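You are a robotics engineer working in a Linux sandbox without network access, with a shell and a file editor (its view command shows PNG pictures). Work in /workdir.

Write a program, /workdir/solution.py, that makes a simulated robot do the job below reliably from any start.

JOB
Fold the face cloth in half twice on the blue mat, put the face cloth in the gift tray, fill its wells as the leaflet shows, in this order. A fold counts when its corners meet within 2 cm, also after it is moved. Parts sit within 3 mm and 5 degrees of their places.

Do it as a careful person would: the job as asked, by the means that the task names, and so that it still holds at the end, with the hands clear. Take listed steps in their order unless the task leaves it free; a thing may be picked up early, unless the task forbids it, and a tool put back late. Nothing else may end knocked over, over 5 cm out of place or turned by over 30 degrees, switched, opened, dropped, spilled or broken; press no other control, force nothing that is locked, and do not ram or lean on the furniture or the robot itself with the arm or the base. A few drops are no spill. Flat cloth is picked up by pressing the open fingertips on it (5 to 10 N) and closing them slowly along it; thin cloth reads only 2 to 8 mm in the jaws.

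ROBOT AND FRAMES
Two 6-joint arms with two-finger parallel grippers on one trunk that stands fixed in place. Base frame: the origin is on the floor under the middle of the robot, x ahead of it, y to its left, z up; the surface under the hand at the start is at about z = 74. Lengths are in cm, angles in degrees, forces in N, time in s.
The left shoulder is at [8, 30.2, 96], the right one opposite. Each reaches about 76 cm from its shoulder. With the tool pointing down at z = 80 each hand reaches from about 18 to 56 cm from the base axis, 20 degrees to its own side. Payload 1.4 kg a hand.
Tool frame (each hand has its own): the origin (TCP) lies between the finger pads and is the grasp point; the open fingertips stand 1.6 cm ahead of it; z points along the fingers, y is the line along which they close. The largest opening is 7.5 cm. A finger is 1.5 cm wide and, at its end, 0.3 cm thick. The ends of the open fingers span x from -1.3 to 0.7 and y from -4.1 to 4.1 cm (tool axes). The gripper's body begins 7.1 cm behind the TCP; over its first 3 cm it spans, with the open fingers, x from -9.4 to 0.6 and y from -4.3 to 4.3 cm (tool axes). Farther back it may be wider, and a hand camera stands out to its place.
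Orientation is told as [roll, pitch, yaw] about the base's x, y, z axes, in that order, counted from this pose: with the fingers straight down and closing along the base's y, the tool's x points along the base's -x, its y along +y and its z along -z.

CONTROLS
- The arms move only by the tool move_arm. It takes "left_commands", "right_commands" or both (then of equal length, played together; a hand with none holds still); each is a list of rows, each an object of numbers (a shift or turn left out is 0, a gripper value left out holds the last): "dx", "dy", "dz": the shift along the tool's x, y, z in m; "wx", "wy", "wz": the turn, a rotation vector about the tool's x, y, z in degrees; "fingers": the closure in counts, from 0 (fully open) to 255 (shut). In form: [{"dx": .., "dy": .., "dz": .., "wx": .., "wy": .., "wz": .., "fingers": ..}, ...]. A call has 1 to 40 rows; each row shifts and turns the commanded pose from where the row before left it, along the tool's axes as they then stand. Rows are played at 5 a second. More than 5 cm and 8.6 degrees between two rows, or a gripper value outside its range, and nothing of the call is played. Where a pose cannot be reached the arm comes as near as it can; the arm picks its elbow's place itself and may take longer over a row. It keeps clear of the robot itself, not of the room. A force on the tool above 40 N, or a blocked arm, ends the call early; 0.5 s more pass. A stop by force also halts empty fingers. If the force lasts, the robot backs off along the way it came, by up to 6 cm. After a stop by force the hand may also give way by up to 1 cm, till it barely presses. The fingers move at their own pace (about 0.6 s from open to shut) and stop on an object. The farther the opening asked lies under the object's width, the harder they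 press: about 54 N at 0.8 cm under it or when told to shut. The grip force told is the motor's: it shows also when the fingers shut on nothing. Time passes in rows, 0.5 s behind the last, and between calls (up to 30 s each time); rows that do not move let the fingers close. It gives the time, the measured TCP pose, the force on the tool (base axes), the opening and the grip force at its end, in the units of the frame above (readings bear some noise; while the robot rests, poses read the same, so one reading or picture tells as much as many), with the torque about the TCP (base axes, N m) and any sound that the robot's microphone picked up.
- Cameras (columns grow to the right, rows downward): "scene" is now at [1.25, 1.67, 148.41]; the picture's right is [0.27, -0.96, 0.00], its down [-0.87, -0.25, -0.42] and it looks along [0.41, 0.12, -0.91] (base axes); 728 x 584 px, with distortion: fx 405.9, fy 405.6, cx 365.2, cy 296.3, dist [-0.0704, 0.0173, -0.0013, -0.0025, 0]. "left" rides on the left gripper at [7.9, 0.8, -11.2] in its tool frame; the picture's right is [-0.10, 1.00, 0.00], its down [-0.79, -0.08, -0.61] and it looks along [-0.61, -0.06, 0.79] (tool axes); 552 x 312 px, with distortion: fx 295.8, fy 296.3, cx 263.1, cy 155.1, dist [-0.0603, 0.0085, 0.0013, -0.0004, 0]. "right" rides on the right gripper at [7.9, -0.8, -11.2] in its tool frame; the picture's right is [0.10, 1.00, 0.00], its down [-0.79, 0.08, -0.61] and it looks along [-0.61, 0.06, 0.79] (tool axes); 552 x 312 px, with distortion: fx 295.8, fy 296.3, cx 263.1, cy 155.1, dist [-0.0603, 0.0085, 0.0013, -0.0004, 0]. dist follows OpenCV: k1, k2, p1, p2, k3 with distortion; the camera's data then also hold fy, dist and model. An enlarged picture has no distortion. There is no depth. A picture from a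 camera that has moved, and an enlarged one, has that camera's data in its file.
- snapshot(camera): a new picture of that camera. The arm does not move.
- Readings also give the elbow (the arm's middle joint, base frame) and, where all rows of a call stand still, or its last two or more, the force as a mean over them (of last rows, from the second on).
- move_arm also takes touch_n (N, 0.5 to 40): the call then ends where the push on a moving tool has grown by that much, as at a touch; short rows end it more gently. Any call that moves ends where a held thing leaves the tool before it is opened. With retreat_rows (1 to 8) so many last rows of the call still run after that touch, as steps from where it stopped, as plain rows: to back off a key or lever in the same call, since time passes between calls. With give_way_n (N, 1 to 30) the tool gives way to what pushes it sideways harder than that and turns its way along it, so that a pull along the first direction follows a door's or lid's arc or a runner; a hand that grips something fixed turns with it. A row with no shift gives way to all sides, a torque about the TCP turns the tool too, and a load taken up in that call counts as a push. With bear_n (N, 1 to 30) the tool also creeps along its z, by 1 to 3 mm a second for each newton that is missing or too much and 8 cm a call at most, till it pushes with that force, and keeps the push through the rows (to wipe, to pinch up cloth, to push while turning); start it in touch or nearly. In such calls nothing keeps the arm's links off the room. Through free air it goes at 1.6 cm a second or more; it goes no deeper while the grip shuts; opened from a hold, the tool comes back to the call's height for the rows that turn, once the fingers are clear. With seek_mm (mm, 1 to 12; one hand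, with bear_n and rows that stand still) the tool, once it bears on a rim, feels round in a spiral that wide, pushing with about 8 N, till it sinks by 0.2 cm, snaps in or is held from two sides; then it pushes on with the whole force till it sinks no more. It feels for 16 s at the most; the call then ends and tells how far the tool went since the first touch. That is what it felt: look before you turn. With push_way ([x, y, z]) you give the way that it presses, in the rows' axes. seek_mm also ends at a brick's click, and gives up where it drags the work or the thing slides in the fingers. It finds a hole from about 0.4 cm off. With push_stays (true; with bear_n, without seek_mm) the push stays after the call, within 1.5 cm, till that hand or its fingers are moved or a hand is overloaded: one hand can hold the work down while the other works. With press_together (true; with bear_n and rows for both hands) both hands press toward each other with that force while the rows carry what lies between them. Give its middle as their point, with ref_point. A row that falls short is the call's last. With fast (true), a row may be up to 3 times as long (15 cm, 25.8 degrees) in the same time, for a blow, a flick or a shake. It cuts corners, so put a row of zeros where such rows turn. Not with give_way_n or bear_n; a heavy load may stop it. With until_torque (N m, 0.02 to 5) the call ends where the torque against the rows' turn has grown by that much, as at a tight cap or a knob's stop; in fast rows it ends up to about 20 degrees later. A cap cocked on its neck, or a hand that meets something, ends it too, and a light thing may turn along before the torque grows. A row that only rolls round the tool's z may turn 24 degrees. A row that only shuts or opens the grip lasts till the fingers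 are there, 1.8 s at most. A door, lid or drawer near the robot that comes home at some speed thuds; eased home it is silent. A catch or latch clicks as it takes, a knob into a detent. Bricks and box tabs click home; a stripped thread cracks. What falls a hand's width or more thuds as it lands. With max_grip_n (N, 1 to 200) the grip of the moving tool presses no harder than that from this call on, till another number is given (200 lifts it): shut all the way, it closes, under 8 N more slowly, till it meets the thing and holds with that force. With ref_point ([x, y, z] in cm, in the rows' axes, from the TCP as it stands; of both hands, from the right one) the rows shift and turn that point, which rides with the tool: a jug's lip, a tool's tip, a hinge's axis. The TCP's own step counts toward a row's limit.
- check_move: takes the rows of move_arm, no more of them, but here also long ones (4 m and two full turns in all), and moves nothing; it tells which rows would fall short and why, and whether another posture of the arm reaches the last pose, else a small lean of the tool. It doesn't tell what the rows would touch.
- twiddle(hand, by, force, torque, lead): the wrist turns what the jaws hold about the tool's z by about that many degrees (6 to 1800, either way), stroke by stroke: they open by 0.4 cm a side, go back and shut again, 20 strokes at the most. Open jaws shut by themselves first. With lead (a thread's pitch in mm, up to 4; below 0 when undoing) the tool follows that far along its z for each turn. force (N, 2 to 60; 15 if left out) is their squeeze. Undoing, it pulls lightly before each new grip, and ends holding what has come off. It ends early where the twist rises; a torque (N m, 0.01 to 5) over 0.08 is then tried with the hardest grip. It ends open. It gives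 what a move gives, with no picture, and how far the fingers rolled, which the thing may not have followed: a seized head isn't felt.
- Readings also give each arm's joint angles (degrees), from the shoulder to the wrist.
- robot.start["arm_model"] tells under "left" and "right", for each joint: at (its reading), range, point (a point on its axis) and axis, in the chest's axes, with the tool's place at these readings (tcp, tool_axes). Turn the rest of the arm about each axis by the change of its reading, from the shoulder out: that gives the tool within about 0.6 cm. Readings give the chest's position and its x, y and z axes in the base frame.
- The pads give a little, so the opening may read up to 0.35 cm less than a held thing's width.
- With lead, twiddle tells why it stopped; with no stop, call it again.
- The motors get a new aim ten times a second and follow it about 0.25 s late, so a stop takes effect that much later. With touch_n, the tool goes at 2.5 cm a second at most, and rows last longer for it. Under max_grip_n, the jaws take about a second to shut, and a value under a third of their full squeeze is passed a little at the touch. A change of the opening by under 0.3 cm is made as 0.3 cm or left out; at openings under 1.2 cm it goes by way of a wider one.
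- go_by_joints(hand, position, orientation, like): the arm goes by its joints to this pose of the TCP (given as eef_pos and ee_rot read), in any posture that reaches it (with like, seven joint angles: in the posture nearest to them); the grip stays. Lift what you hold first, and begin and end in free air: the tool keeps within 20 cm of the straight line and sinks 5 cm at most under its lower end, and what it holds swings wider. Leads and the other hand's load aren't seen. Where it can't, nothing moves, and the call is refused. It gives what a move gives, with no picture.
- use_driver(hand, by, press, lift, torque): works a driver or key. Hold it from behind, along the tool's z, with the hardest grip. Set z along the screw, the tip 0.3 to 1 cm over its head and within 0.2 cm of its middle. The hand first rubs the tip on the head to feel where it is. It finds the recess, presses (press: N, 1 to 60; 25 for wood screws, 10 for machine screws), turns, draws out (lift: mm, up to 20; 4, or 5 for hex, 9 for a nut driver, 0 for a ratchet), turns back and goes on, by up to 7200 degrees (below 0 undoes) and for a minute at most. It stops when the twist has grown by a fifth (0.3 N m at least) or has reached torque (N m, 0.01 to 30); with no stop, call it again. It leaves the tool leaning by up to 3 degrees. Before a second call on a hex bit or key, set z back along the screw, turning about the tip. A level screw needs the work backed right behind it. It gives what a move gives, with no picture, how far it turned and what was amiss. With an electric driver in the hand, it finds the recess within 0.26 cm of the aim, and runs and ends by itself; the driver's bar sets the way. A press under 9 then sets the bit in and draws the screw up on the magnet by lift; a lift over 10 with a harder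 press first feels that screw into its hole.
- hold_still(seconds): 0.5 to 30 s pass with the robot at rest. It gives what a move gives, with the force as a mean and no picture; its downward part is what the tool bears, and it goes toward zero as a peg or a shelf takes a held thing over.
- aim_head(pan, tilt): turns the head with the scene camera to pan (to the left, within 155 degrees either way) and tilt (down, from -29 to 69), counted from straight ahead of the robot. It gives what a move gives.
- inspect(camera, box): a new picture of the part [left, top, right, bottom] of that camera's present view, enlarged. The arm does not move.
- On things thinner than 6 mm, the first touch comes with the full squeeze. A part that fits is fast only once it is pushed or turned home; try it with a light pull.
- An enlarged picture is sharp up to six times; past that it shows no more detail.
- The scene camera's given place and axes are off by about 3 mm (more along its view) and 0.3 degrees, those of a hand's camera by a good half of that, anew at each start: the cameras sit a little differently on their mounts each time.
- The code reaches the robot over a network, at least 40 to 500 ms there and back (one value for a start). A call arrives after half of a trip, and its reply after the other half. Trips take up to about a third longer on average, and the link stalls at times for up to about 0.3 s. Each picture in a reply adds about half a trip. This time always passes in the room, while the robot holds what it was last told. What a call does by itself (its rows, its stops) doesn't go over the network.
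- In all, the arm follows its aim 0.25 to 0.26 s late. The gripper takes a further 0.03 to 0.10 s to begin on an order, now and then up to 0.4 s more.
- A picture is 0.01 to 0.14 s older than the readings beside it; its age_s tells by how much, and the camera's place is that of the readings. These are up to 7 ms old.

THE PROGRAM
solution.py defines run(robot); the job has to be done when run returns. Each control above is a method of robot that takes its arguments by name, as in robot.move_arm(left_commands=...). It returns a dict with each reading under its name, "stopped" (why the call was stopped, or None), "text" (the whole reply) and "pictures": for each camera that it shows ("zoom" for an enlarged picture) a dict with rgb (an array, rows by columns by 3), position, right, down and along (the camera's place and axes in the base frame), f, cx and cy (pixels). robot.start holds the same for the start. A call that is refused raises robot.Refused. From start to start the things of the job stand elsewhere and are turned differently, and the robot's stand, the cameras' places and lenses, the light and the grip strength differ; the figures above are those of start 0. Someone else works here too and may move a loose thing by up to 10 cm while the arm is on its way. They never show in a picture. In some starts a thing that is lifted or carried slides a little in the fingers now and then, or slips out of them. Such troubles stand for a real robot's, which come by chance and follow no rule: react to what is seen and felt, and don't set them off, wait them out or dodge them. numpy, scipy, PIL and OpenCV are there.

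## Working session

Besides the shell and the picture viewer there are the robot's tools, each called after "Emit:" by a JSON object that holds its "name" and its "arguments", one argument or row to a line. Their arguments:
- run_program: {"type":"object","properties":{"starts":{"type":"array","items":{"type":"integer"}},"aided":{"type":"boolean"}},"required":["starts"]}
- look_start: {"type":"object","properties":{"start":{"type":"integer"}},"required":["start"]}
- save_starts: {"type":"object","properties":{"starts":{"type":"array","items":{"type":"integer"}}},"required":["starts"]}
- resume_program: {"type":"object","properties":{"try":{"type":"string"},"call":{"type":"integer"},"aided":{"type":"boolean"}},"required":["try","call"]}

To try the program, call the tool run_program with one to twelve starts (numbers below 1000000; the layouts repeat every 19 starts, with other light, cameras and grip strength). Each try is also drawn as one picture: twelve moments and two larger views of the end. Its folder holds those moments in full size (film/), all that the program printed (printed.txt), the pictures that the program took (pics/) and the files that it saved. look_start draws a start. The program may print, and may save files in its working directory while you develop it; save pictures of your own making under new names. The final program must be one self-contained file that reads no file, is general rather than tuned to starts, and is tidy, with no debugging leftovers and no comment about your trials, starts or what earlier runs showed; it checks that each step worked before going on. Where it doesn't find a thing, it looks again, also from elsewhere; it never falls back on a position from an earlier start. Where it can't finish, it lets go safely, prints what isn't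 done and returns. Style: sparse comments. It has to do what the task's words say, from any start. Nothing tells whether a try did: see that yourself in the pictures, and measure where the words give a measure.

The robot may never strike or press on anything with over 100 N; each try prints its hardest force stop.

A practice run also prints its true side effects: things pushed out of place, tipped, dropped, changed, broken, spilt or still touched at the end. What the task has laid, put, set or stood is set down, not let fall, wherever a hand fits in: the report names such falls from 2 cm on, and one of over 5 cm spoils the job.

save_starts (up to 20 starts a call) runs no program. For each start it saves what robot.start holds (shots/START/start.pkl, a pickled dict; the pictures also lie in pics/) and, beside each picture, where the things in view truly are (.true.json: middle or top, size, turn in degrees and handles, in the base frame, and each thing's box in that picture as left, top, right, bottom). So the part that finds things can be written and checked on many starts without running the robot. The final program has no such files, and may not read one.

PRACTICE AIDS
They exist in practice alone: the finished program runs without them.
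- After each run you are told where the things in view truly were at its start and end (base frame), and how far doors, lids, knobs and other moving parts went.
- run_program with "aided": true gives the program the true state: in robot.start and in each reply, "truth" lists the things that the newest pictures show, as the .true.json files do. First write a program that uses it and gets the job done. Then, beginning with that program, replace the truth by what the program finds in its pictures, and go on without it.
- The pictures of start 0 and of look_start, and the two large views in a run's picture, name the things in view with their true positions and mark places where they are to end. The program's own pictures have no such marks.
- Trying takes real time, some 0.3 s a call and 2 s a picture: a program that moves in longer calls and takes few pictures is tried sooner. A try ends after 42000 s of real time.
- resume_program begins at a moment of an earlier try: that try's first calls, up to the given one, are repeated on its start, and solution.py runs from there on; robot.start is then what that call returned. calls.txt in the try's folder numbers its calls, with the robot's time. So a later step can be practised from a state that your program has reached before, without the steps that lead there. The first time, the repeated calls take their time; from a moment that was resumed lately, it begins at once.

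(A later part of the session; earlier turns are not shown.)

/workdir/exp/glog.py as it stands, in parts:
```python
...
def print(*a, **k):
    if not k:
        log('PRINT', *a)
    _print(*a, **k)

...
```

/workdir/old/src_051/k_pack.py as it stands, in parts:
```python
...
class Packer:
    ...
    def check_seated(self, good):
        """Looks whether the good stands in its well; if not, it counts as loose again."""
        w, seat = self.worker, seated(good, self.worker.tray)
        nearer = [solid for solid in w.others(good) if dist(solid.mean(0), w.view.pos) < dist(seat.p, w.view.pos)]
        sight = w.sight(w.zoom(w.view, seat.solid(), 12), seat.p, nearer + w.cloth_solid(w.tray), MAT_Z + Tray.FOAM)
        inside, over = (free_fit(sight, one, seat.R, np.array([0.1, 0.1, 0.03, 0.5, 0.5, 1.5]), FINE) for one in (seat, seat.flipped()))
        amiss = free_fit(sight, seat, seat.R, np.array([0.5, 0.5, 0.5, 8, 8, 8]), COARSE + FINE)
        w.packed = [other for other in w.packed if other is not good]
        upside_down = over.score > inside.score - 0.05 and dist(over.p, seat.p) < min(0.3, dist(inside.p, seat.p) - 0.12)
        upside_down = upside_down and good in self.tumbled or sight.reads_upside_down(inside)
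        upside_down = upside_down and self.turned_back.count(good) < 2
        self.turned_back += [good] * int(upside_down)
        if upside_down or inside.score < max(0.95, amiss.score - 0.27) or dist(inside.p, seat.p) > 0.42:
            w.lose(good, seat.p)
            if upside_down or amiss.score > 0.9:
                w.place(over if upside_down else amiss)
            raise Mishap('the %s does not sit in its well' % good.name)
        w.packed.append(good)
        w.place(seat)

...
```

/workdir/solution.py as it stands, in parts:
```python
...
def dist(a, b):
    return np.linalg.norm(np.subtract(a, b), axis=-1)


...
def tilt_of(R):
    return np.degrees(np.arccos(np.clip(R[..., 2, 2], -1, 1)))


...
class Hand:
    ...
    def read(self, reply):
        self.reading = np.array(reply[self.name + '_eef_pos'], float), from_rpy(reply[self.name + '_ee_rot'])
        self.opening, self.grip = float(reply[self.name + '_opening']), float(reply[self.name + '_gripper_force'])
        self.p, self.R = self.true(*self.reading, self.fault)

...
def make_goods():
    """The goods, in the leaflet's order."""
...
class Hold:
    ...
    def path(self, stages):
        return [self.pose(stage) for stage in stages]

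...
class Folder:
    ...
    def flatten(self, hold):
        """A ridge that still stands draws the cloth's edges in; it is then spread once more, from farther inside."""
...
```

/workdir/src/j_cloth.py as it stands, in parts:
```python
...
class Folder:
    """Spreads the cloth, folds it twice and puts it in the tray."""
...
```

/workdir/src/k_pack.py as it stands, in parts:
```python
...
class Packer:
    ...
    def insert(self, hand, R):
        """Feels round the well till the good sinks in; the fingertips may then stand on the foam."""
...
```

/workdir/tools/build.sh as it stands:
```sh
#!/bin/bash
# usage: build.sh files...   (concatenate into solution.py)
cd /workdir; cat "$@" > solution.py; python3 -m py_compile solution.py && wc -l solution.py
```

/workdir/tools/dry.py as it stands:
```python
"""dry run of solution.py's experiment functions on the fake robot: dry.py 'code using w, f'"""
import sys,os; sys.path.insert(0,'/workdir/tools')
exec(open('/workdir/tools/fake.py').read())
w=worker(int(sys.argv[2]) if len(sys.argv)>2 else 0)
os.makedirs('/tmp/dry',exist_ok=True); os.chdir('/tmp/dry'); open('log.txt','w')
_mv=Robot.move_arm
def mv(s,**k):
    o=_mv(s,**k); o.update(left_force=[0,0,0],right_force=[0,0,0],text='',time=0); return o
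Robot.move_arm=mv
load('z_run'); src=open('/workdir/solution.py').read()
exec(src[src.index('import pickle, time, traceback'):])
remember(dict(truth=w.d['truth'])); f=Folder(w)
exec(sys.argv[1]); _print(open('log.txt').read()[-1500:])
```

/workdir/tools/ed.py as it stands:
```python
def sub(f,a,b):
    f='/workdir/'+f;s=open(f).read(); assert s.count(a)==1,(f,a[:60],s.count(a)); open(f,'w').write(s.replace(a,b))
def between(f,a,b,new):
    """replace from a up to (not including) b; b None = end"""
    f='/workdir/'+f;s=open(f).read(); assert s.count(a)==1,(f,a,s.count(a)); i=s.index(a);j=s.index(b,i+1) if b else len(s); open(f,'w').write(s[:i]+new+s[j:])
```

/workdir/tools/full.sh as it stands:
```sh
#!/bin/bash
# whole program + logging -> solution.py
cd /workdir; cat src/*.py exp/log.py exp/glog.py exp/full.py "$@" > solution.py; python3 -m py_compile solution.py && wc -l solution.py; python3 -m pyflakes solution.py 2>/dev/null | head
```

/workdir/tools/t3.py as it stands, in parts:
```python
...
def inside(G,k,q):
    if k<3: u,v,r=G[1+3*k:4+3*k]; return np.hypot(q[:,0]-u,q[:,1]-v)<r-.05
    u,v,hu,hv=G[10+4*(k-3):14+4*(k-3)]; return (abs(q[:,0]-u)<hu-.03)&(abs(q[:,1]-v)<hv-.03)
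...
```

```bash
cd /workdir; tools/full.sh >/dev/null; cat > /tmp/d0.txt <<'EOF'
_k=iter([1.5,1.5,0])
def _to(s):
    d=next(_k); return np.array([[0,0],[7,d],[14,0],[14,14],[0,14.]])
Folder.tray_outline=_to
EOF
python3 tools/dry.py "$(cat /tmp/d0.txt tools/dry1.txt)" 0 2>&1 | tail -32 | cut -c1-120; tools/build.sh src/*.py; grep -n "^class Ground" -A22 src/f_goods.py
```

```text
Smoothing the cloth in the tray.
tray 2 3
tray 78 694
00 
   0/  16 PRINT Smoothing the cloth in the tray.
   0/  16    1r  l[-8.5 59.7 99. ] e[0 0 0] Fz0 o3.00 
   0/  16    34r  l[33.4 -6.1 82.2] e[0 0 0] Fz0 o3.00 
   0/  16 ## over left 0 0 held 3.00 320
   0/  16    1r  l[33.4 -6.1 79.2] e[0 0 0] Fz0 o3.00 
   0/  16    2r  l[33.4 -6.1 77.7] e[0 0 0] Fz0 o3.00 
   0/  16    5r bear_n  l[33.4 -6.1 77.7] e[0 0 0] Fz0 o3.00 
   0/  16    8r bear_n  l[33.4 -6.1 77.7] e[0 0 0] Fz0 o7.50 
   0/  16    4r  l[33.4 -6.1 84.7] e[0 0 0] Fz0 o7.50 
   0/  16 > back_off
   0/  16    1r  l[33.4 -6.1 84.7] e[0 0 0] Fz0 o4.00 
   0/  16    1r  l[33.4 -6.1 86. ] e[0 0 0] Fz0 o4.00 
   0/  16    33r  l[-8.5 59.7 99. ] e[0 0 0] Fz0 o4.00 
   0/  16 PRINT Smoothing the cloth in the tray.
   0/  16    1r  l[-8.5 59.7 99. ] e[0 0 0] Fz0 o3.00 
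   0/  16    34r  l[33.8 -6.5 82.2] e[0 0 0] Fz0 o3.00 
   0/  16 ## over left 0 0 held 3.00 320
   0/  16    1r  l[33.8 -6.5 79.2] e[0 0 0] Fz0 o3.00 
   0/  16    2r  l[33.8 -6.5 77.7] e[0 0 0] Fz0 o3.00 
   0/  16    5r bear_n  l[33.8 -6.5 77.7] e[0 0 0] Fz0 o3.00 
   0/  16    8r bear_n  l[33.8 -6.5 77.7] e[0 0 0] Fz0 o7.50 
   0/  16    4r  l[33.8 -6.5 84.7] e[0 0 0] Fz0 o7.50 
   0/  16 > back_off
   0/  16    1r  l[33.8 -6.5 84.7] e[0 0 0] Fz0 o4.00 
   0/  16    1r  l[33.8 -6.5 86. ] e[0 0 0] Fz0 o4.00 
   0/  17    34r  l[-8.5 59.7 99. ] e[0 0 0] Fz0 o4.00 
   0/  17 == to_tray [[46.9,34.5,74.4],[40.1,27.3,74.3],[44.8,13.0,74.3],[54.4,34.1,74.4]] o0.34 t79.8 1 1-0(-6.8 -7.2) 

2418 solution.py
237:class Ground:
238-    """How high above the mat the things are on which a good may lie."""
239-    CELL, LOW = 0.1, np.array([0.0, -70.0])
240-
241-    def __init__(self, board, tray, cloth_packed):
242-        compartment = tray.HEIGHT + 0.4 if cloth_packed else tray.FLOOR
243-        parts = [(board, board.OUTLINE, board.HEIGHT), (tray, tray.OUTLINE, tray.HEIGHT), (tray, tray.INLAY, tray.FOAM),
244-                 (tray, rectangle((9.5, 9.5), tray.COMPARTMENT[:2]), compartment)]
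245-        self.exact = np.zeros((1700, 900), np.float32)
246-        for thing, outline, height in parts + [(tray, well, tray.FLOOR) for well in tray.WELLS.values()]:
247-            cv2.fillConvexPoly(self.exact, self.cells(thing.world(at(outline, 0))), height)
248-        self.least, self.most = cv2.erode(self.exact, np.ones((7, 7))), cv2.dilate(self.exact, np.ones((7, 7)))
249-
250-    def cells(self, points):
251-        return np.round((points[..., :2] - self.LOW) / self.CELL).clip(0, [899, 1699]).astype(np.int32)
252-
253-    def under(self, points, heights):
254-        cells = self.cells(points)
255-        return heights[cells[..., 1], cells[..., 0]]
256-
257-    def rest(self, good, rest, x):
258-        """Poses from rows of (x, y, yaw, two tilts), let down on the ground, and how unlikely each is."""
259-        places, axes, tilt = at(x[:, :2], MAT_Z), from_rotvec(x[:, 2:3] * UP) @ rest, at(x[:, 3:], 0)
```

```bash
cd /workdir; cp old/src_051/k_pack.py src/k_pack.py; cat > /tmp/e.py <<'EOF'
import sys
sys.path.insert(0, 'tools')
from ed import *
sub('src/k_pack.py', """        if upside_down or inside.score < max(0.95, amiss.score - 0.27) or dist(inside.p, seat.p) > 0.42:
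""", """        askew = good.round and tilt_of(amiss.R) > 7 and amiss.score > inside.score + 0.08
        if upside_down or askew or inside.score < max(0.95, amiss.score - 0.27) or dist(inside.p, seat.p) > 0.42:
""")
EOF
python3 /tmp/e.py; tools/build.sh src/*.py; diff old/solution_051.py solution.py | grep -c '^[<>]'; python3 -c "
exec(open('solution.py').read()); print([(g.name,g.round) for g in make_goods()])"; grep -n "open(\|pickle\|truth\|imwrite" solution.py | head
```

```text
2416 solution.py
32
[('tin', True), ('fizzer', True), ('bottle', True), ('brush', False), ('soap', False)]
```

Emit:
{"name": "run_program", "arguments": {
  "starts": [525,526,527,528,529,530,531,532,533,534],
  "aided": false
}}

```text
start 525: the program ran to its end; ended at 625 s after 364 calls; force stops 0; side effects: none; picture: runs/052_start525/film.png
truly, at the start (base frame, cm): face cloth middle [40.4, 30.4, 76.3], its own corners [[40.1, 38.1, 74.3], [35.7, 29.2, 74.3], [44.3, 16.9, 74.3], [46.4, 39.0, 74.5]], 31% lying open; blue mat top [62.2, 32.0, 74.0], turned 90.0 degrees; gift tray top [36.2, 0.3, 74.5], turned 95.0 degrees; gift tray middle [42.7, 0.8, 75.4], turned -85.0 degrees; bath oil bottle middle [53.3, 60.9, 78.7], turned 32.0 degrees; balm tin middle [53.8, 47.2, 75.4], turned -156.0 degrees; bath fizzer middle [31.9, 69.5, 76.1], turned -31.0 degrees; lilac soap middle [45.7, 70.8, 77.2], turned 24.0 degrees; nail brush middle [40.9, 48.1, 75.7], turned -12.0 degrees; goods board middle [47.0, 66.5, 74.4], turned -83.0 degrees
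truly, at the end (base frame, cm): face cloth middle [37.5, -1.1, 75.9], its own corners [[31.7, -8.2, 76.4], [31.7, -6.9, 74.8], [32.3, -8.8, 74.8], [31.7, -8.3, 75.8]], 25% lying open; blue mat top [62.2, 32.0, 74.0], turned 90.0 degrees; gift tray top [36.2, 0.3, 74.5], turned 95.0 degrees; gift tray middle [42.7, 0.8, 75.4], turned -85.0 degrees; bath oil bottle middle [55.0, 8.1, 78.3], turned -27.0 degrees; balm tin middle [55.5, 2.0, 75.9], turned 175.0 degrees; bath fizzer middle [55.9, -4.3, 76.1], turned -30.0 degrees; lilac soap middle [49.0, 6.3, 76.8], turned -86.0 degrees; nail brush middle [49.7, -3.2, 76.2], turned -86.0 degrees; teal t-shirt middle [47.2, -69.0, 76.2], its own corners (two of the hem, then the upper outer ends) [[42.1, -71.3, 74.3], [47.6, -68.4, 74.2], [50.4, -75.2, 74.1], [42.8, -57.5, 74.1]], the middle of its top edge [51.7, -65.5, 74.2], 22% lying open
Smoothing the cloth in the tray.
The cloth is folded and in the tray, and the wells are filled.

start 526: the program ran to its end; ended at 1109 s after 513 calls; force stops 0; side effects: none; picture: runs/052_start526/film.png
truly, at the start (base frame, cm): face cloth middle [38.1, 2.6, 76.1], its own corners [[40.6, 9.6, 74.6], [32.6, 3.9, 74.3], [35.4, -9.6, 77.2], [47.4, 8.6, 74.4]], 33% lying open; blue mat top [52.2, 12.0, 74.0], turned 90.0 degrees; gift tray top [28.7, -19.6, 74.5], turned 88.0 degrees; gift tray middle [35.2, -19.8, 75.4], turned -92.0 degrees; bath oil bottle middle [29.7, 30.3, 75.6], turned -3.0 degrees; balm tin middle [32.9, 27.0, 75.4], turned -143.0 degrees; bath fizzer middle [44.7, 52.5, 76.5], turned 172.0 degrees; nail brush middle [42.6, 45.2, 76.6], turned 162.0 degrees; goods board middle [33.0, 45.3, 74.4], turned -94.0 degrees
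truly, at the end (base frame, cm): face cloth middle [29.6, -29.4, 76.0], its own corners [[35.0, -36.1, 76.5], [34.4, -36.8, 74.9], [36.5, -35.0, 75.8], [35.4, -36.3, 75.8]], 25% lying open; blue mat top [52.2, 12.0, 74.0], turned 90.0 degrees; gift tray top [28.9, -27.2, 74.5], turned 87.0 degrees; gift tray middle [35.4, -27.6, 75.4], turned -93.0 degrees; bath oil bottle middle [48.5, -22.0, 78.3], turned -48.0 degrees; balm tin middle [48.2, -28.0, 75.9], turned -148.0 degrees; bath fizzer middle [47.7, -34.3, 76.1], turned -145.0 degrees; lilac soap middle [42.4, -23.1, 76.8], turned -93.0 degrees; nail brush middle [41.8, -32.6, 76.2], turned -94.0 degrees
Smoothing the cloth in the tray.
Trying again, as the tin is not where it was.
Trying again, as the tray is not where it was.
Trying again, as stopped in row 7 (right hand): the held thing left the tool; the commanded pose is now the measured one.
The cloth is folded and in the tray, and the wells are filled.

start 527: the program ran to its end; ended at 827 s after 395 calls; force stops 0; side effects: none; picture: runs/052_start527/film.png
truly, at the start (base frame, cm): face cloth middle [40.7, 14.9, 76.1], its own corners [[43.8, 22.1, 74.5], [35.3, 16.6, 74.3], [37.4, 1.2, 74.3], [50.3, 19.6, 74.4]], 34% lying open; blue mat top [52.2, 17.0, 74.0], turned 90.0 degrees; gift tray top [29.1, -18.8, 74.5], turned 90.0 degrees; gift tray middle [35.6, -18.7, 75.4], turned -90.0 degrees; bath oil bottle middle [36.1, 50.4, 78.7], turned -37.0 degrees; balm tin middle [38.4, 34.9, 75.9], turned 85.0 degrees; bath fizzer middle [31.2, 57.5, 76.5], turned -31.0 degrees; lilac soap middle [43.5, 58.6, 75.2], turned -30.0 degrees; nail brush middle [25.9, 37.6, 76.3], turned 70.0 degrees; goods board middle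 [34.7, 47.5, 74.4], turned -106.0 degrees; gift set leaflet middle [68.7, 15.8, 87.3], turned -106.0 degrees
truly, at the end (base frame, cm): face cloth middle [30.1, -19.9, 76.1], its own corners [[35.4, -27.1, 76.1], [36.6, -22.8, 74.8], [36.6, -26.0, 75.2], [36.3, -27.2, 75.7]], 24% lying open; blue mat top [52.2, 17.0, 74.0], turned 90.0 degrees; gift tray top [29.1, -18.8, 74.5], turned 90.0 degrees; gift tray middle [35.6, -18.7, 75.4], turned -90.0 degrees; bath oil bottle middle [48.3, -12.4, 78.3], turned -81.0 degrees; balm tin middle [48.4, -18.5, 75.9], turned 84.0 degrees; bath fizzer middle [48.5, -24.7, 76.1], turned -1.0 degrees; lilac soap middle [42.2, -13.9, 76.8], turned -91.0 degrees; nail brush middle [42.3, -23.2, 76.2], turned 91.0 degrees
The cloth is folded and in the tray, and the wells are filled.

start 528: the program ran to its end; ended at 799 s after 352 calls; force stops 0; side effects: none; picture: runs/052_start528/film.png
truly, at the start (base frame, cm): face cloth middle [32.1, 27.2, 76.2], its own corners [[36.8, 32.5, 74.6], [27.0, 29.7, 74.3], [26.6, 14.2, 74.3], [42.4, 30.4, 74.4]], 33% lying open; blue mat top [52.2, 27.0, 74.0], turned 90.0 degrees; gift tray top [30.3, -6.2, 74.5], turned 88.0 degrees; gift tray middle [36.8, -6.4, 75.4], turned -92.0 degrees; bath oil bottle middle [43.2, 43.3, 77.8], turned 32.0 degrees; balm tin middle [24.0, 53.2, 76.3], turned -88.0 degrees; bath fizzer middle [26.1, 66.4, 76.5], turned 53.0 degrees; lilac soap middle [45.6, 62.4, 77.2], turned 78.0 degrees; nail brush middle [38.9, 51.6, 76.6], turned -37.0 degrees; goods board middle [32.9, 58.5, 74.4], turned -88.0 degrees
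truly, at the end (base frame, cm): face cloth middle [28.6, -5.6, 75.9], its own corners [[22.0, -11.8, 76.9], [22.4, -11.1, 74.8], [22.7, -12.5, 75.3], [21.9, -12.0, 76.2]], 26% lying open; blue mat top [52.2, 27.0, 74.0], turned 90.0 degrees; gift tray top [30.5, -6.2, 74.5], turned 88.0 degrees; gift tray middle [37.0, -6.4, 75.4], turned -92.0 degrees; bath oil bottle middle [50.0, -0.7, 78.3], turned 1.0 degrees; balm tin middle [49.7, -6.9, 75.9], turned -132.0 degrees; bath fizzer middle [49.5, -13.1, 76.1], turned 8.0 degrees; lilac soap middle [43.8, -1.8, 76.8], turned -91.0 degrees; nail brush middle [43.5, -11.2, 76.2], turned -92.0 degrees; teal t-shirt middle [37.2, -74.0, 76.2], its own corners (two of the hem, then the upper outer ends) [[32.1, -76.3, 74.3], [37.6, -73.4, 74.2], [40.4, -80.2, 74.1], [32.8, -62.5, 74.1]], the middle of its top edge [41.7, -70.5, 74.2], 22% lying open
Smoothing the cloth in the tray.
The cloth is folded and in the tray, and the wells are filled.

start 529: the program ran to its end; ended at 591 s after 333 calls; force stops 0; side effects: none; picture: runs/052_start529/film.png
truly, at the start (base frame, cm): face cloth middle [34.6, 18.7, 76.3], its own corners [[35.7, 26.1, 74.6], [29.8, 18.2, 74.3], [36.5, 4.6, 74.3], [41.8, 26.3, 74.4]], 31% lying open; blue mat top [52.2, 17.0, 74.0], turned 90.0 degrees; gift tray top [26.8, -15.3, 74.5], turned 94.0 degrees; gift tray middle [33.3, -14.8, 75.4], turned -86.0 degrees; bath oil bottle middle [36.0, 32.6, 77.8], turned -102.0 degrees; balm tin middle [28.2, 32.9, 75.4], turned -1.0 degrees; bath fizzer middle [18.6, 51.9, 76.5], turned 138.0 degrees; lilac soap middle [26.0, 55.2, 77.2], turned 159.0 degrees; nail brush middle [43.2, 37.1, 76.3], turned -54.0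 degrees; goods board middle [31.5, 48.8, 74.4], turned -90.0 degrees
truly, at the end (base frame, cm): face cloth middle [26.1, -15.5, 75.8], its own corners [[19.5, -21.6, 76.7], [19.9, -21.7, 74.8], [19.4, -22.2, 75.3], [19.8, -23.0, 76.0]], 27% lying open; blue mat top [52.2, 17.0, 74.0], turned 90.0 degrees; gift tray top [26.9, -15.4, 74.5], turned 94.0 degrees; gift tray middle [33.3, -14.9, 75.4], turned -86.0 degrees; bath oil bottle middle [45.7, -7.8, 78.3], turned -146.0 degrees; balm tin middle [46.0, -13.7, 75.9], turned -79.0 degrees; bath fizzer middle [46.5, -20.1, 76.1], turned 93.0 degrees; lilac soap middle [39.6, -9.6, 76.8], turned -87.0 degrees; nail brush middle [40.2, -19.0, 76.2], turned -86.0 degrees
Trying again, as stopped in row 19 (left hand): the held thing left the tool; the commanded pose is now the measured one.
The cloth is folded and in the tray, and the wells are filled.

start 530: the program ran to its end; ended at 621 s after 336 calls; force stops 0; side effects: none; picture: runs/052_start530/film.png
truly, at the start (base frame, cm): face cloth middle [36.9, 30.5, 76.2], its own corners [[37.7, 38.3, 74.3], [31.8, 30.2, 74.3], [37.8, 16.3, 74.3], [45.7, 37.4, 74.4]], 33% lying open; blue mat top [52.2, 27.0, 74.0], turned 90.0 degrees; gift tray top [26.8, -3.8, 74.5], turned 77.0 degrees; gift tray middle [33.2, -5.3, 75.4], turned -103.0 degrees; bath oil bottle middle [28.2, 43.5, 77.8], turned -31.0 degrees; balm tin middle [37.8, 44.8, 75.4], turned -28.0 degrees; bath fizzer middle [25.2, 70.7, 76.1], turned -118.0 degrees; lilac soap middle [35.9, 64.0, 77.2], turned -123.0 degrees; nail brush middle [33.9, 54.8, 76.6], turned 46.0 degrees; goods board middle [33.0, 60.0, 74.4], turned -90.0 degrees
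truly, at the end (base frame, cm): face cloth middle [28.1, -4.6, 76.0], its own corners [[32.1, -12.4, 76.3], [32.6, -11.4, 74.8], [33.3, -11.2, 75.2], [33.3, -12.5, 75.5]], 25% lying open; blue mat top [52.2, 27.0, 74.0], turned 90.0 degrees; gift tray top [26.8, -3.8, 74.5], turned 77.0 degrees; gift tray middle [33.2, -5.3, 75.4], turned -103.0 degrees; bath oil bottle middle [47.1, -2.1, 78.3], turned -120.0 degrees; balm tin middle [45.8, -8.0, 75.9], turned -77.0 degrees; bath fizzer middle [44.1, -14.2, 76.1], turned -102.0 degrees; lilac soap middle [40.8, -2.1, 76.8], turned 77.0 degrees; nail brush middle [38.5, -11.3, 76.2], turned -102.0 degrees; teal t-shirt middle [37.2, -74.0, 76.2], its own corners (two of the hem, then the upper outer ends) [[32.1, -76.3, 74.3], [37.6, -73.4, 74.2], [40.4, -80.2, 74.1], [32.8, -62.5, 74.1]], the middle of its top edge [41.7, -70.5, 74.2], 22% lying open
Trying again, as stopped in row 1 (left hand): the held thing left the tool; the commanded pose is now the measured one.
The cloth is folded and in the tray, and the wells are filled.

start 531: the program ran to its end; ended at 687 s after 365 calls; force stops 0; side effects: none; picture: runs/052_start531/film.png
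truly, at the start (base frame, cm): face cloth middle [42.5, 12.4, 76.4], its own corners [[42.9, 20.1, 74.4], [38.2, 11.6, 74.3], [45.6, -1.2, 74.3], [49.3, 20.3, 74.4]], 31% lying open; blue mat top [52.2, 17.0, 74.0], turned 90.0 degrees; gift tray top [29.3, -10.7, 74.5], turned 77.0 degrees; gift tray middle [35.6, -12.1, 75.4], turned -103.0 degrees; bath oil bottle middle [40.2, 32.9, 77.8], turned -117.0 degrees; balm tin middle [43.2, 39.1, 75.9], turned 92.0 degrees; bath fizzer middle [18.3, 55.4, 76.1], turned 65.0 degrees; lilac soap middle [47.5, 58.2, 77.0], turned -136.0 degrees; nail brush middle [36.6, 49.2, 76.6], turned 7.0 degrees; goods board middle [33.0, 50.0, 74.4], turned -90.0 degrees
truly, at the end (base frame, cm): face cloth middle [30.0, -9.2, 76.0], its own corners [[25.3, -1.2, 77.1], [25.3, -2.9, 74.8], [24.2, -2.0, 75.9], [24.4, -1.4, 76.7]], 25% lying open; blue mat top [52.2, 17.0, 74.0], turned 90.0 degrees; gift tray top [29.3, -10.6, 74.5], turned 77.0 degrees; gift tray middle [35.6, -12.1, 75.4], turned -103.0 degrees; bath oil bottle middle [49.4, -8.9, 78.3], turned -162.0 degrees; balm tin middle [47.9, -14.8, 75.9], turned 2.0 degrees; bath fizzer middle [46.6, -20.9, 76.1], turned -72.0 degrees; lilac soap middle [43.1, -9.0, 76.8], turned -102.0 degrees; nail brush middle [41.1, -18.0, 76.2], turned -103.0 degrees
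The cloth is folded and in the tray, and the wells are filled.

start 532: the program ran to its end; ended at 673 s after 362 calls; force stops 0; side effects: none; picture: runs/052_start532/film.png
truly, at the start (base frame, cm): face cloth middle [45.6, 27.1, 76.1], its own corners [[46.8, 34.6, 74.4], [40.1, 27.3, 74.3], [44.8, 13.0, 74.3], [54.4, 34.2, 74.4]], 34% lying open; blue mat top [57.2, 22.0, 74.0], turned 90.0 degrees; gift tray top [37.0, -9.6, 74.5], turned 95.0 degrees; gift tray middle [43.5, -9.1, 75.4], turned -85.0 degrees; bath oil bottle middle [40.7, 49.9, 78.7], turned -36.0 degrees; balm tin middle [43.0, 42.6, 75.4], turned 86.0 degrees; bath fizzer middle [44.4, 63.6, 76.5], turned 33.0 degrees; lilac soap middle [51.5, 64.0, 77.2], turned -8.0 degrees; nail brush middle [48.8, 44.2, 76.2], turned -83.0 degrees; goods board middle [40.8, 57.4, 74.4], turned -93.0 degrees
truly, at the end (base frame, cm): face cloth middle [39.4, -12.1, 75.9], its own corners [[34.1, -19.4, 78.0], [34.0, -19.2, 74.8], [34.0, -19.1, 75.4], [34.8, -19.6, 77.3]], 25% lying open; blue mat top [57.2, 22.0, 74.0], turned 90.0 degrees; gift tray top [37.1, -9.6, 74.5], turned 95.0 degrees; gift tray middle [43.6, -9.1, 75.4], turned -85.0 degrees; bath oil bottle middle [55.8, -1.8, 78.3], turned -66.0 degrees; balm tin middle [56.4, -7.9, 75.9], turned 11.0 degrees; bath fizzer middle [56.8, -14.0, 76.1], turned 49.0 degrees; lilac soap middle [49.9, -3.6, 76.8], turned -85.0 degrees; nail brush middle [50.6, -13.1, 76.2], turned -85.0 degrees; teal t-shirt middle [42.2, -79.0, 76.2], its own corners (two of the hem, then the upper outer ends) [[37.2, -81.3, 74.3], [42.6, -78.4, 74.2], [45.5, -85.2, 74.1], [37.8, -67.5, 74.1]], the middle of its top edge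 [46.8, -75.5, 74.2], 22% lying open
Smoothing the cloth in the tray.
Smoothing the cloth in the tray.
Trying again, as the fizzer is not where it was.
The cloth is folded and in the tray, and the wells are filled.

start 533: the program ran to its end; ended at 807 s after 413 calls; force stops 0; side effects: none; picture: runs/052_start533/film.png
truly, at the start (base frame, cm): face cloth middle [34.2, 17.5, 76.2], its own corners [[35.4, 25.1, 74.8], [28.9, 17.5, 74.3], [34.0, 3.3, 74.3], [42.1, 24.9, 74.4]], 33% lying open; blue mat top [52.2, 22.0, 74.0], turned 90.0 degrees; gift tray top [28.3, -13.9, 74.5], turned 93.0 degrees; gift tray middle [34.8, -13.6, 75.4], turned -87.0 degrees; bath oil bottle middle [30.8, 39.8, 77.8], turned 46.0 degrees; balm tin middle [29.3, 50.2, 76.3], turned 160.0 degrees; bath fizzer middle [21.6, 63.4, 76.5], turned 139.0 degrees; lilac soap middle [44.6, 64.3, 77.2], turned 126.0 degrees; nail brush middle [42.6, 43.8, 76.4], turned 56.0 degrees; goods board middle [33.0, 55.0, 74.4], turned -90.0 degrees
truly, at the end (base frame, cm): face cloth middle [27.4, -19.0, 75.9], its own corners [[33.8, -24.9, 76.8], [33.4, -24.5, 74.8], [34.5, -25.0, 75.3], [34.8, -24.9, 76.3]], 26% lying open; blue mat top [52.2, 22.0, 74.0], turned 90.0 degrees; gift tray top [26.5, -18.5, 74.5], turned 92.0 degrees; gift tray middle [33.0, -18.3, 75.4], turned -88.0 degrees; bath oil bottle middle [45.5, -11.6, 78.3], turned -59.0 degrees; balm tin middle [45.6, -17.8, 75.9], turned 129.0 degrees; bath fizzer middle [45.9, -23.8, 76.1], turned 168.0 degrees; lilac soap middle [39.5, -13.1, 76.8], turned 92.0 degrees; nail brush middle [39.7, -22.6, 76.2], turned 91.0 degrees; teal t-shirt middle [37.2, -79.0, 76.2], its own corners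 (two of the hem, then the upper outer ends) [[32.2, -81.3, 74.3], [37.6, -78.4, 74.2], [40.5, -85.2, 74.1], [32.8, -67.5, 74.1]], the middle of its top edge [41.8, -75.5, 74.2], 22% lying open
Trying again, as the brush does not sit in its well.
The cloth is folded and in the tray, and the wells are filled.

start 534: the program ran to its end; ended at 834 s after 360 calls; force stops 0; side effects: none; picture: runs/052_start534/film.png
truly, at the start (base frame, cm): face cloth middle [37.6, 26.1, 76.2], its own corners [[39.1, 33.0, 74.3], [32.2, 25.8, 74.3], [38.3, 12.5, 74.8], [45.4, 33.9, 74.4]], 33% lying open; blue mat top [52.2, 32.0, 74.0], turned 90.0 degrees; gift tray top [26.8, 0.9, 74.5], turned 96.0 degrees; gift tray middle [33.3, 1.6, 75.4], turned -84.0 degrees; bath oil bottle middle [38.3, 64.3, 78.7], turned 126.0 degrees; balm tin middle [34.3, 51.0, 75.4], turned 40.0 degrees; bath fizzer middle [30.9, 69.9, 76.5], turned 87.0 degrees; lilac soap middle [42.8, 74.5, 77.2], turned -133.0 degrees; nail brush middle [28.9, 59.2, 76.6], turned 22.0 degrees; goods board middle [33.5, 64.6, 74.4], turned -85.0 degrees
truly, at the end (base frame, cm): face cloth middle [25.5, 0.4, 75.7], its own corners [[20.1, -6.3, 76.6], [20.1, -6.6, 74.8], [20.3, -7.5, 75.3], [19.8, -6.7, 76.0]], 26% lying open; blue mat top [52.2, 32.0, 74.0], turned 90.0 degrees; gift tray top [26.8, 0.9, 74.5], turned 96.0 degrees; gift tray middle [33.3, 1.6, 75.4], turned -84.0 degrees; bath oil bottle middle [45.2, 9.0, 78.3], turned 126.0 degrees; balm tin middle [45.9, 3.2, 75.9], turned -38.0 degrees; bath fizzer middle [46.5, -3.2, 76.1], turned 42.0 degrees; lilac soap middle [39.4, 7.2, 76.8], turned 96.0 degrees; nail brush middle [40.3, -2.3, 76.2],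 turned -85.0 degrees; teal t-shirt middle [37.2, -69.0, 76.2], its own corners (two of the hem, then the upper outer ends) [[32.1, -71.3, 74.3], [37.6, -68.4, 74.2], [40.4, -75.2, 74.1], [32.8, -57.5, 74.1]], the middle of its top edge [41.7, -65.5, 74.2], 22% lying open
Smoothing the cloth in the tray.
Smoothing the cloth in the tray.
The cloth is folded and in the tray, and the wells are filled.
```

```bash
cd /workdir; cp solution.py old/solution_052.py; cp -r src old/src_052; cat > /tmp/ends.py <<'EOF'
import numpy as np
D = {525:([[31.7,-8.2,76.4],[31.7,-6.9,74.8],[32.3,-8.8,74.8],[31.7,-8.3,75.8]],(42.7,0.8,-85),[(55.0,8.1),(55.5,2.0),(55.9,-4.3),(49.0,6.3),(49.7,-3.2)]),
526:([[35.0,-36.1,76.5],[34.4,-36.8,74.9],[36.5,-35.0,75.8],[35.4,-36.3,75.8]],(35.4,-27.6,-93),[(48.5,-22.0),(48.2,-28.0),(47.7,-34.3),(42.4,-23.1),(41.8,-32.6)]),
527:([[35.4,-27.1,76.1],[36.6,-22.8,74.8],[36.6,-26.0,75.2],[36.3,-27.2,75.7]],(35.6,-18.7,-90),[(48.3,-12.4),(48.4,-18.5),(48.5,-24.7),(42.2,-13.9),(42.3,-23.2)]),
528:([[22.0,-11.8,76.9],[22.4,-11.1,74.8],[22.7,-12.5,75.3],[21.9,-12.0,76.2]],(37.0,-6.4,-92),[(50.0,-0.7),(49.7,-6.9),(49.5,-13.1),(43.8,-1.8),(43.5,-11.2)]),
529:([[19.5,-21.6,76.7],[19.9,-21.7,74.8],[19.4,-22.2,75.3],[19.8,-23.0,76.0]],(33.3,-14.9,-86),[(45.7,-7.8),(46.0,-13.7),(46.5,-20.1),(39.6,-9.6),(40.2,-19.0)]),
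530:([[32.1,-12.4,76.3],[32.6,-11.4,74.8],[33.3,-11.2,75.2],[33.3,-12.5,75.5]],(33.2,-5.3,-103),[(47.1,-2.1),(45.8,-8.0),(44.1,-14.2),(40.8,-2.1),(38.5,-11.3)]),
531:([[25.3,-1.2,77.1],[25.3,-2.9,74.8],[24.2,-2.0,75.9],[24.4,-1.4,76.7]],(35.6,-12.1,-103),[(49.4,-8.9),(47.9,-14.8),(46.6,-20.9),(43.1,-9.0),(41.1,-18.0)]),
532:([[34.1,-19.4,78.0],[34.0,-19.2,74.8],[34.0,-19.1,75.4],[34.8,-19.6,77.3]],(43.6,-9.1,-85),[(55.8,-1.8),(56.4,-7.9),(56.8,-14.0),(49.9,-3.6),(50.6,-13.1)]),
533:([[33.8,-24.9,76.8],[33.4,-24.5,74.8],[34.5,-25.0,75.3],[34.8,-24.9,76.3]],(33.0,-18.3,-88),[(45.5,-11.6),(45.6,-17.8),(45.9,-23.8),(39.5,-13.1),(39.7,-22.6)]),
534:([[20.1,-6.3,76.6],[20.1,-6.6,74.8],[20.3,-7.5,75.3],[19.8,-6.7,76.0]],(33.3,1.6,-84),[(45.2,9.0),(45.9,3.2),(46.5,-3.2),(39.4,7.2),(40.3,-2.3)])}
W=np.array([(12.73,6.26),(12.73,0.22),(12.73,-6.13),(6.56,4.85),(6.56,-4.62)])
for k,(c,t,g) in D.items():
    c=np.array(c); a=np.radians(t[2]+90); R=np.array([[np.cos(a),-np.sin(a)],[np.sin(a),np.cos(a)]])
    off=np.linalg.norm((np.array(g)-t[:2])@R-W,axis=1)*10
    print(k,' '.join('%d%d:%.1f'%(i,j,np.linalg.norm((c[i]-c[j])[:2])) for i,j in ((1,2),(0,3),(0,1),(2,3),(0,2),(1,3))), '| max %.2f'%np.linalg.norm(c[:,None,:2]-c[:,:2],axis=-1).max(), '| wells mm',off.round(1))
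EOF
python3 /tmp/ends.py
python3 - <<'EOF'
import glob, numpy as np, cv2
rows=[]
for s in range(525,535):
    fs=sorted(glob.glob('runs/052_start%d/pics/*.png'%s), key=lambda f:int(f.split('/')[-1].split('_')[0]))
    im=cv2.imread(fs[-6]); k=min(380/im.shape[1],330/im.shape[0]); im=cv2.resize(im,None,fx=k,fy=k,interpolation=cv2.INTER_AREA)
    t=np.zeros((330,380,3),np.uint8); t[:im.shape[0],:im.shape[1]]=im[:330,:380]; cv2.putText(t,str(s),(5,20),0,0.7,(0,255,255),2); rows.append(t)
rows+=[rows[0]*0]*2
cv2.imwrite('pics/t052.png',np.vstack([np.hstack(rows[i:i+4]) for i in range(0,12,4)]))
EOF
```

```text
525 12:2.0 03:0.1 01:1.3 23:0.8 02:0.8 13:1.4 | max 1.99 | wells mm [1.7 1.9 1.  2.1 0.7]
526 12:2.8 03:0.4 01:0.9 23:1.7 02:1.9 13:1.1 | max 2.77 | wells mm [0.6 0.9 1.3 2.  1. ]
527 12:3.2 03:0.9 01:4.5 23:1.2 02:1.6 13:4.4 | max 4.46 | wells mm [0.5 0.7 2.1 0.6 1.8]
528 12:1.4 03:0.2 01:0.8 23:0.9 02:1.0 13:1.0 | max 1.43 | wells mm [1.3 2.8 1.3 0.8 1.1]
529 12:0.7 03:1.4 01:0.4 23:0.9 02:0.6 13:1.3 | max 1.43 | wells mm [1.4 0.9 0.8 0.9 0.6]
530 12:0.7 03:1.2 01:1.1 23:1.3 02:1.7 13:1.3 | max 1.70 | wells mm [1.  1.6 1.4 1.3 0.6]
531 12:1.4 03:0.9 01:1.7 23:0.6 02:1.4 13:1.7 | max 1.75 | wells mm [0.4 1.6 0.4 1.5 1.7]
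532 12:0.1 03:0.7 01:0.2 23:0.9 02:0.3 13:0.9 | max 0.94 | wells mm [0.8 1.9 1.  2.1 0.7]
533 12:1.2 03:1.0 01:0.6 23:0.3 02:0.7 13:1.5 | max 1.46 | wells mm [0.  2.  1.9 1.7 0.9]
534 12:0.9 03:0.5 01:0.3 23:0.9 02:1.2 13:0.3 | max 1.22 | wells mm [1.9 0.6 1.1 1.2 0.1]
```

View /workdir/pics/t052.png

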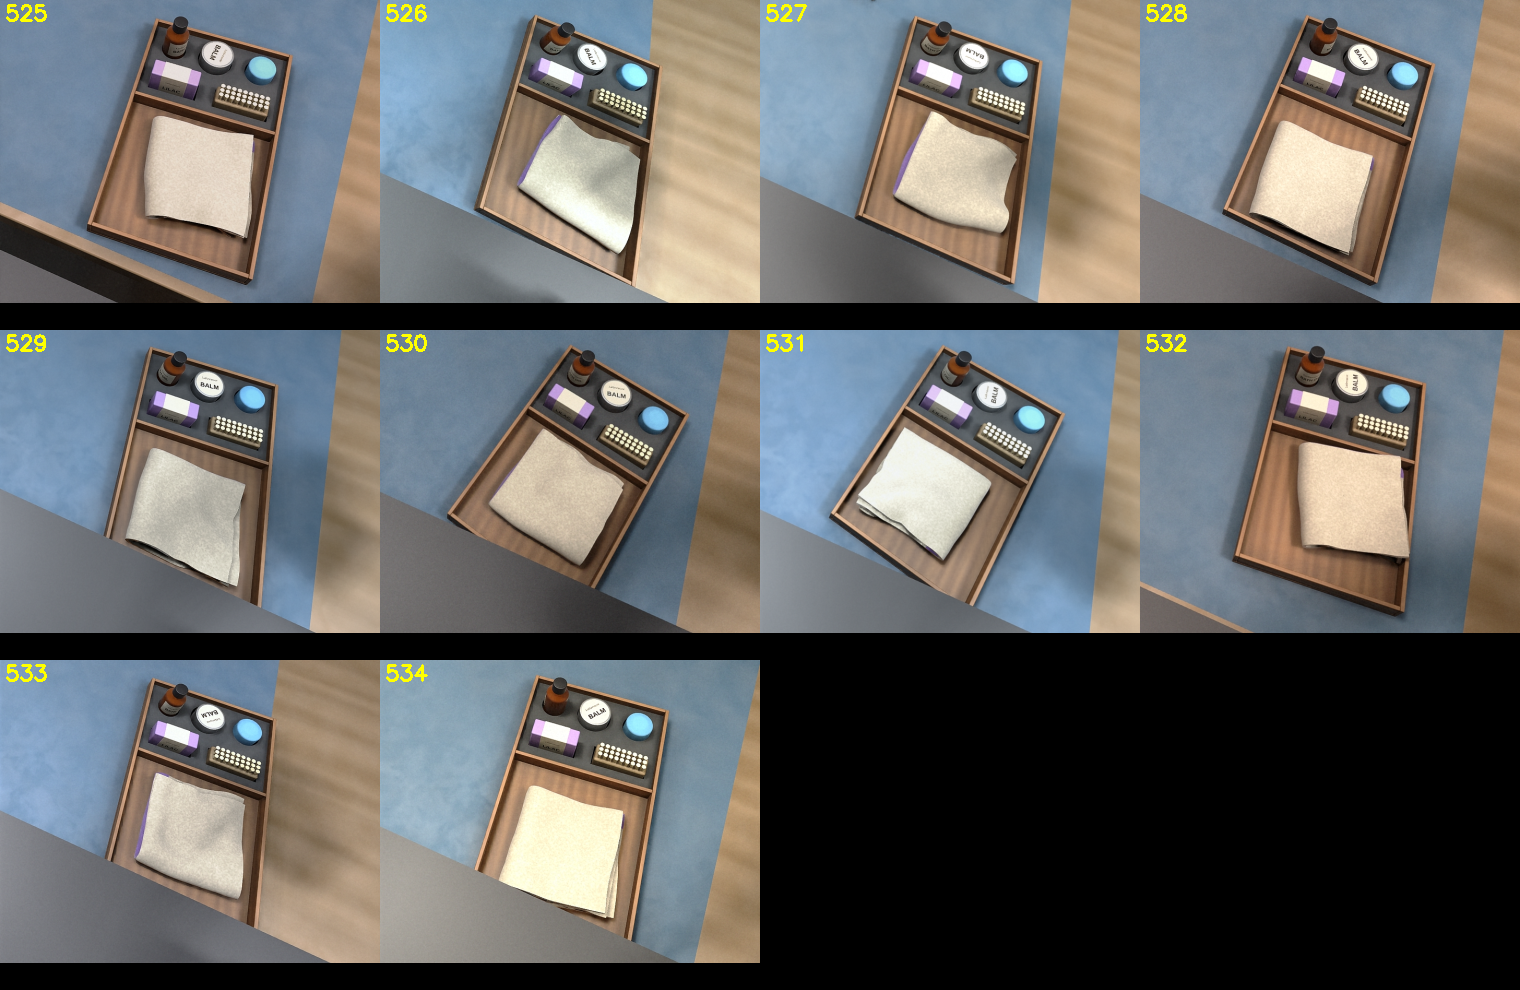

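```bash
cd /workdir; cmp solution.py runs/052_start534/solution.py && echo "same as tested"; grep -n "^import\|^from" solution.py; grep -n "open(\|pickle\|truth\|imwrite\|TODO" solution.py; grep -n "^ *#" solution.py | cut -c1-150
```

```text
same as tested
1:import copy
2:from contextlib import suppress
3:from itertools import product
5:import cv2
6:import numpy as np
7:from scipy import ndimage as ndi
8:from scipy.optimize import least_squares
9:from scipy.spatial.transform import Rotation
248:    # Joint offsets, turn and shift of the arm's base, turn and shift of the camera's mount.
635:# Colours as log ratios to the mat's, with the range of their shading and the tolerance of their hue.
1152:# Along a finger: z, the least and the greatest x, and the thickness.
1569:    # Pinches for the two-layered end, with the outer finger ever lower, and the openings that tell of both layers.
1572:    # The second fold draws the outer layer in, so the first lays the inner one a little aside and slack.
2182:    # Where a good is tried, in mm ahead and aside; the hand's camera is least sure along its view.
```

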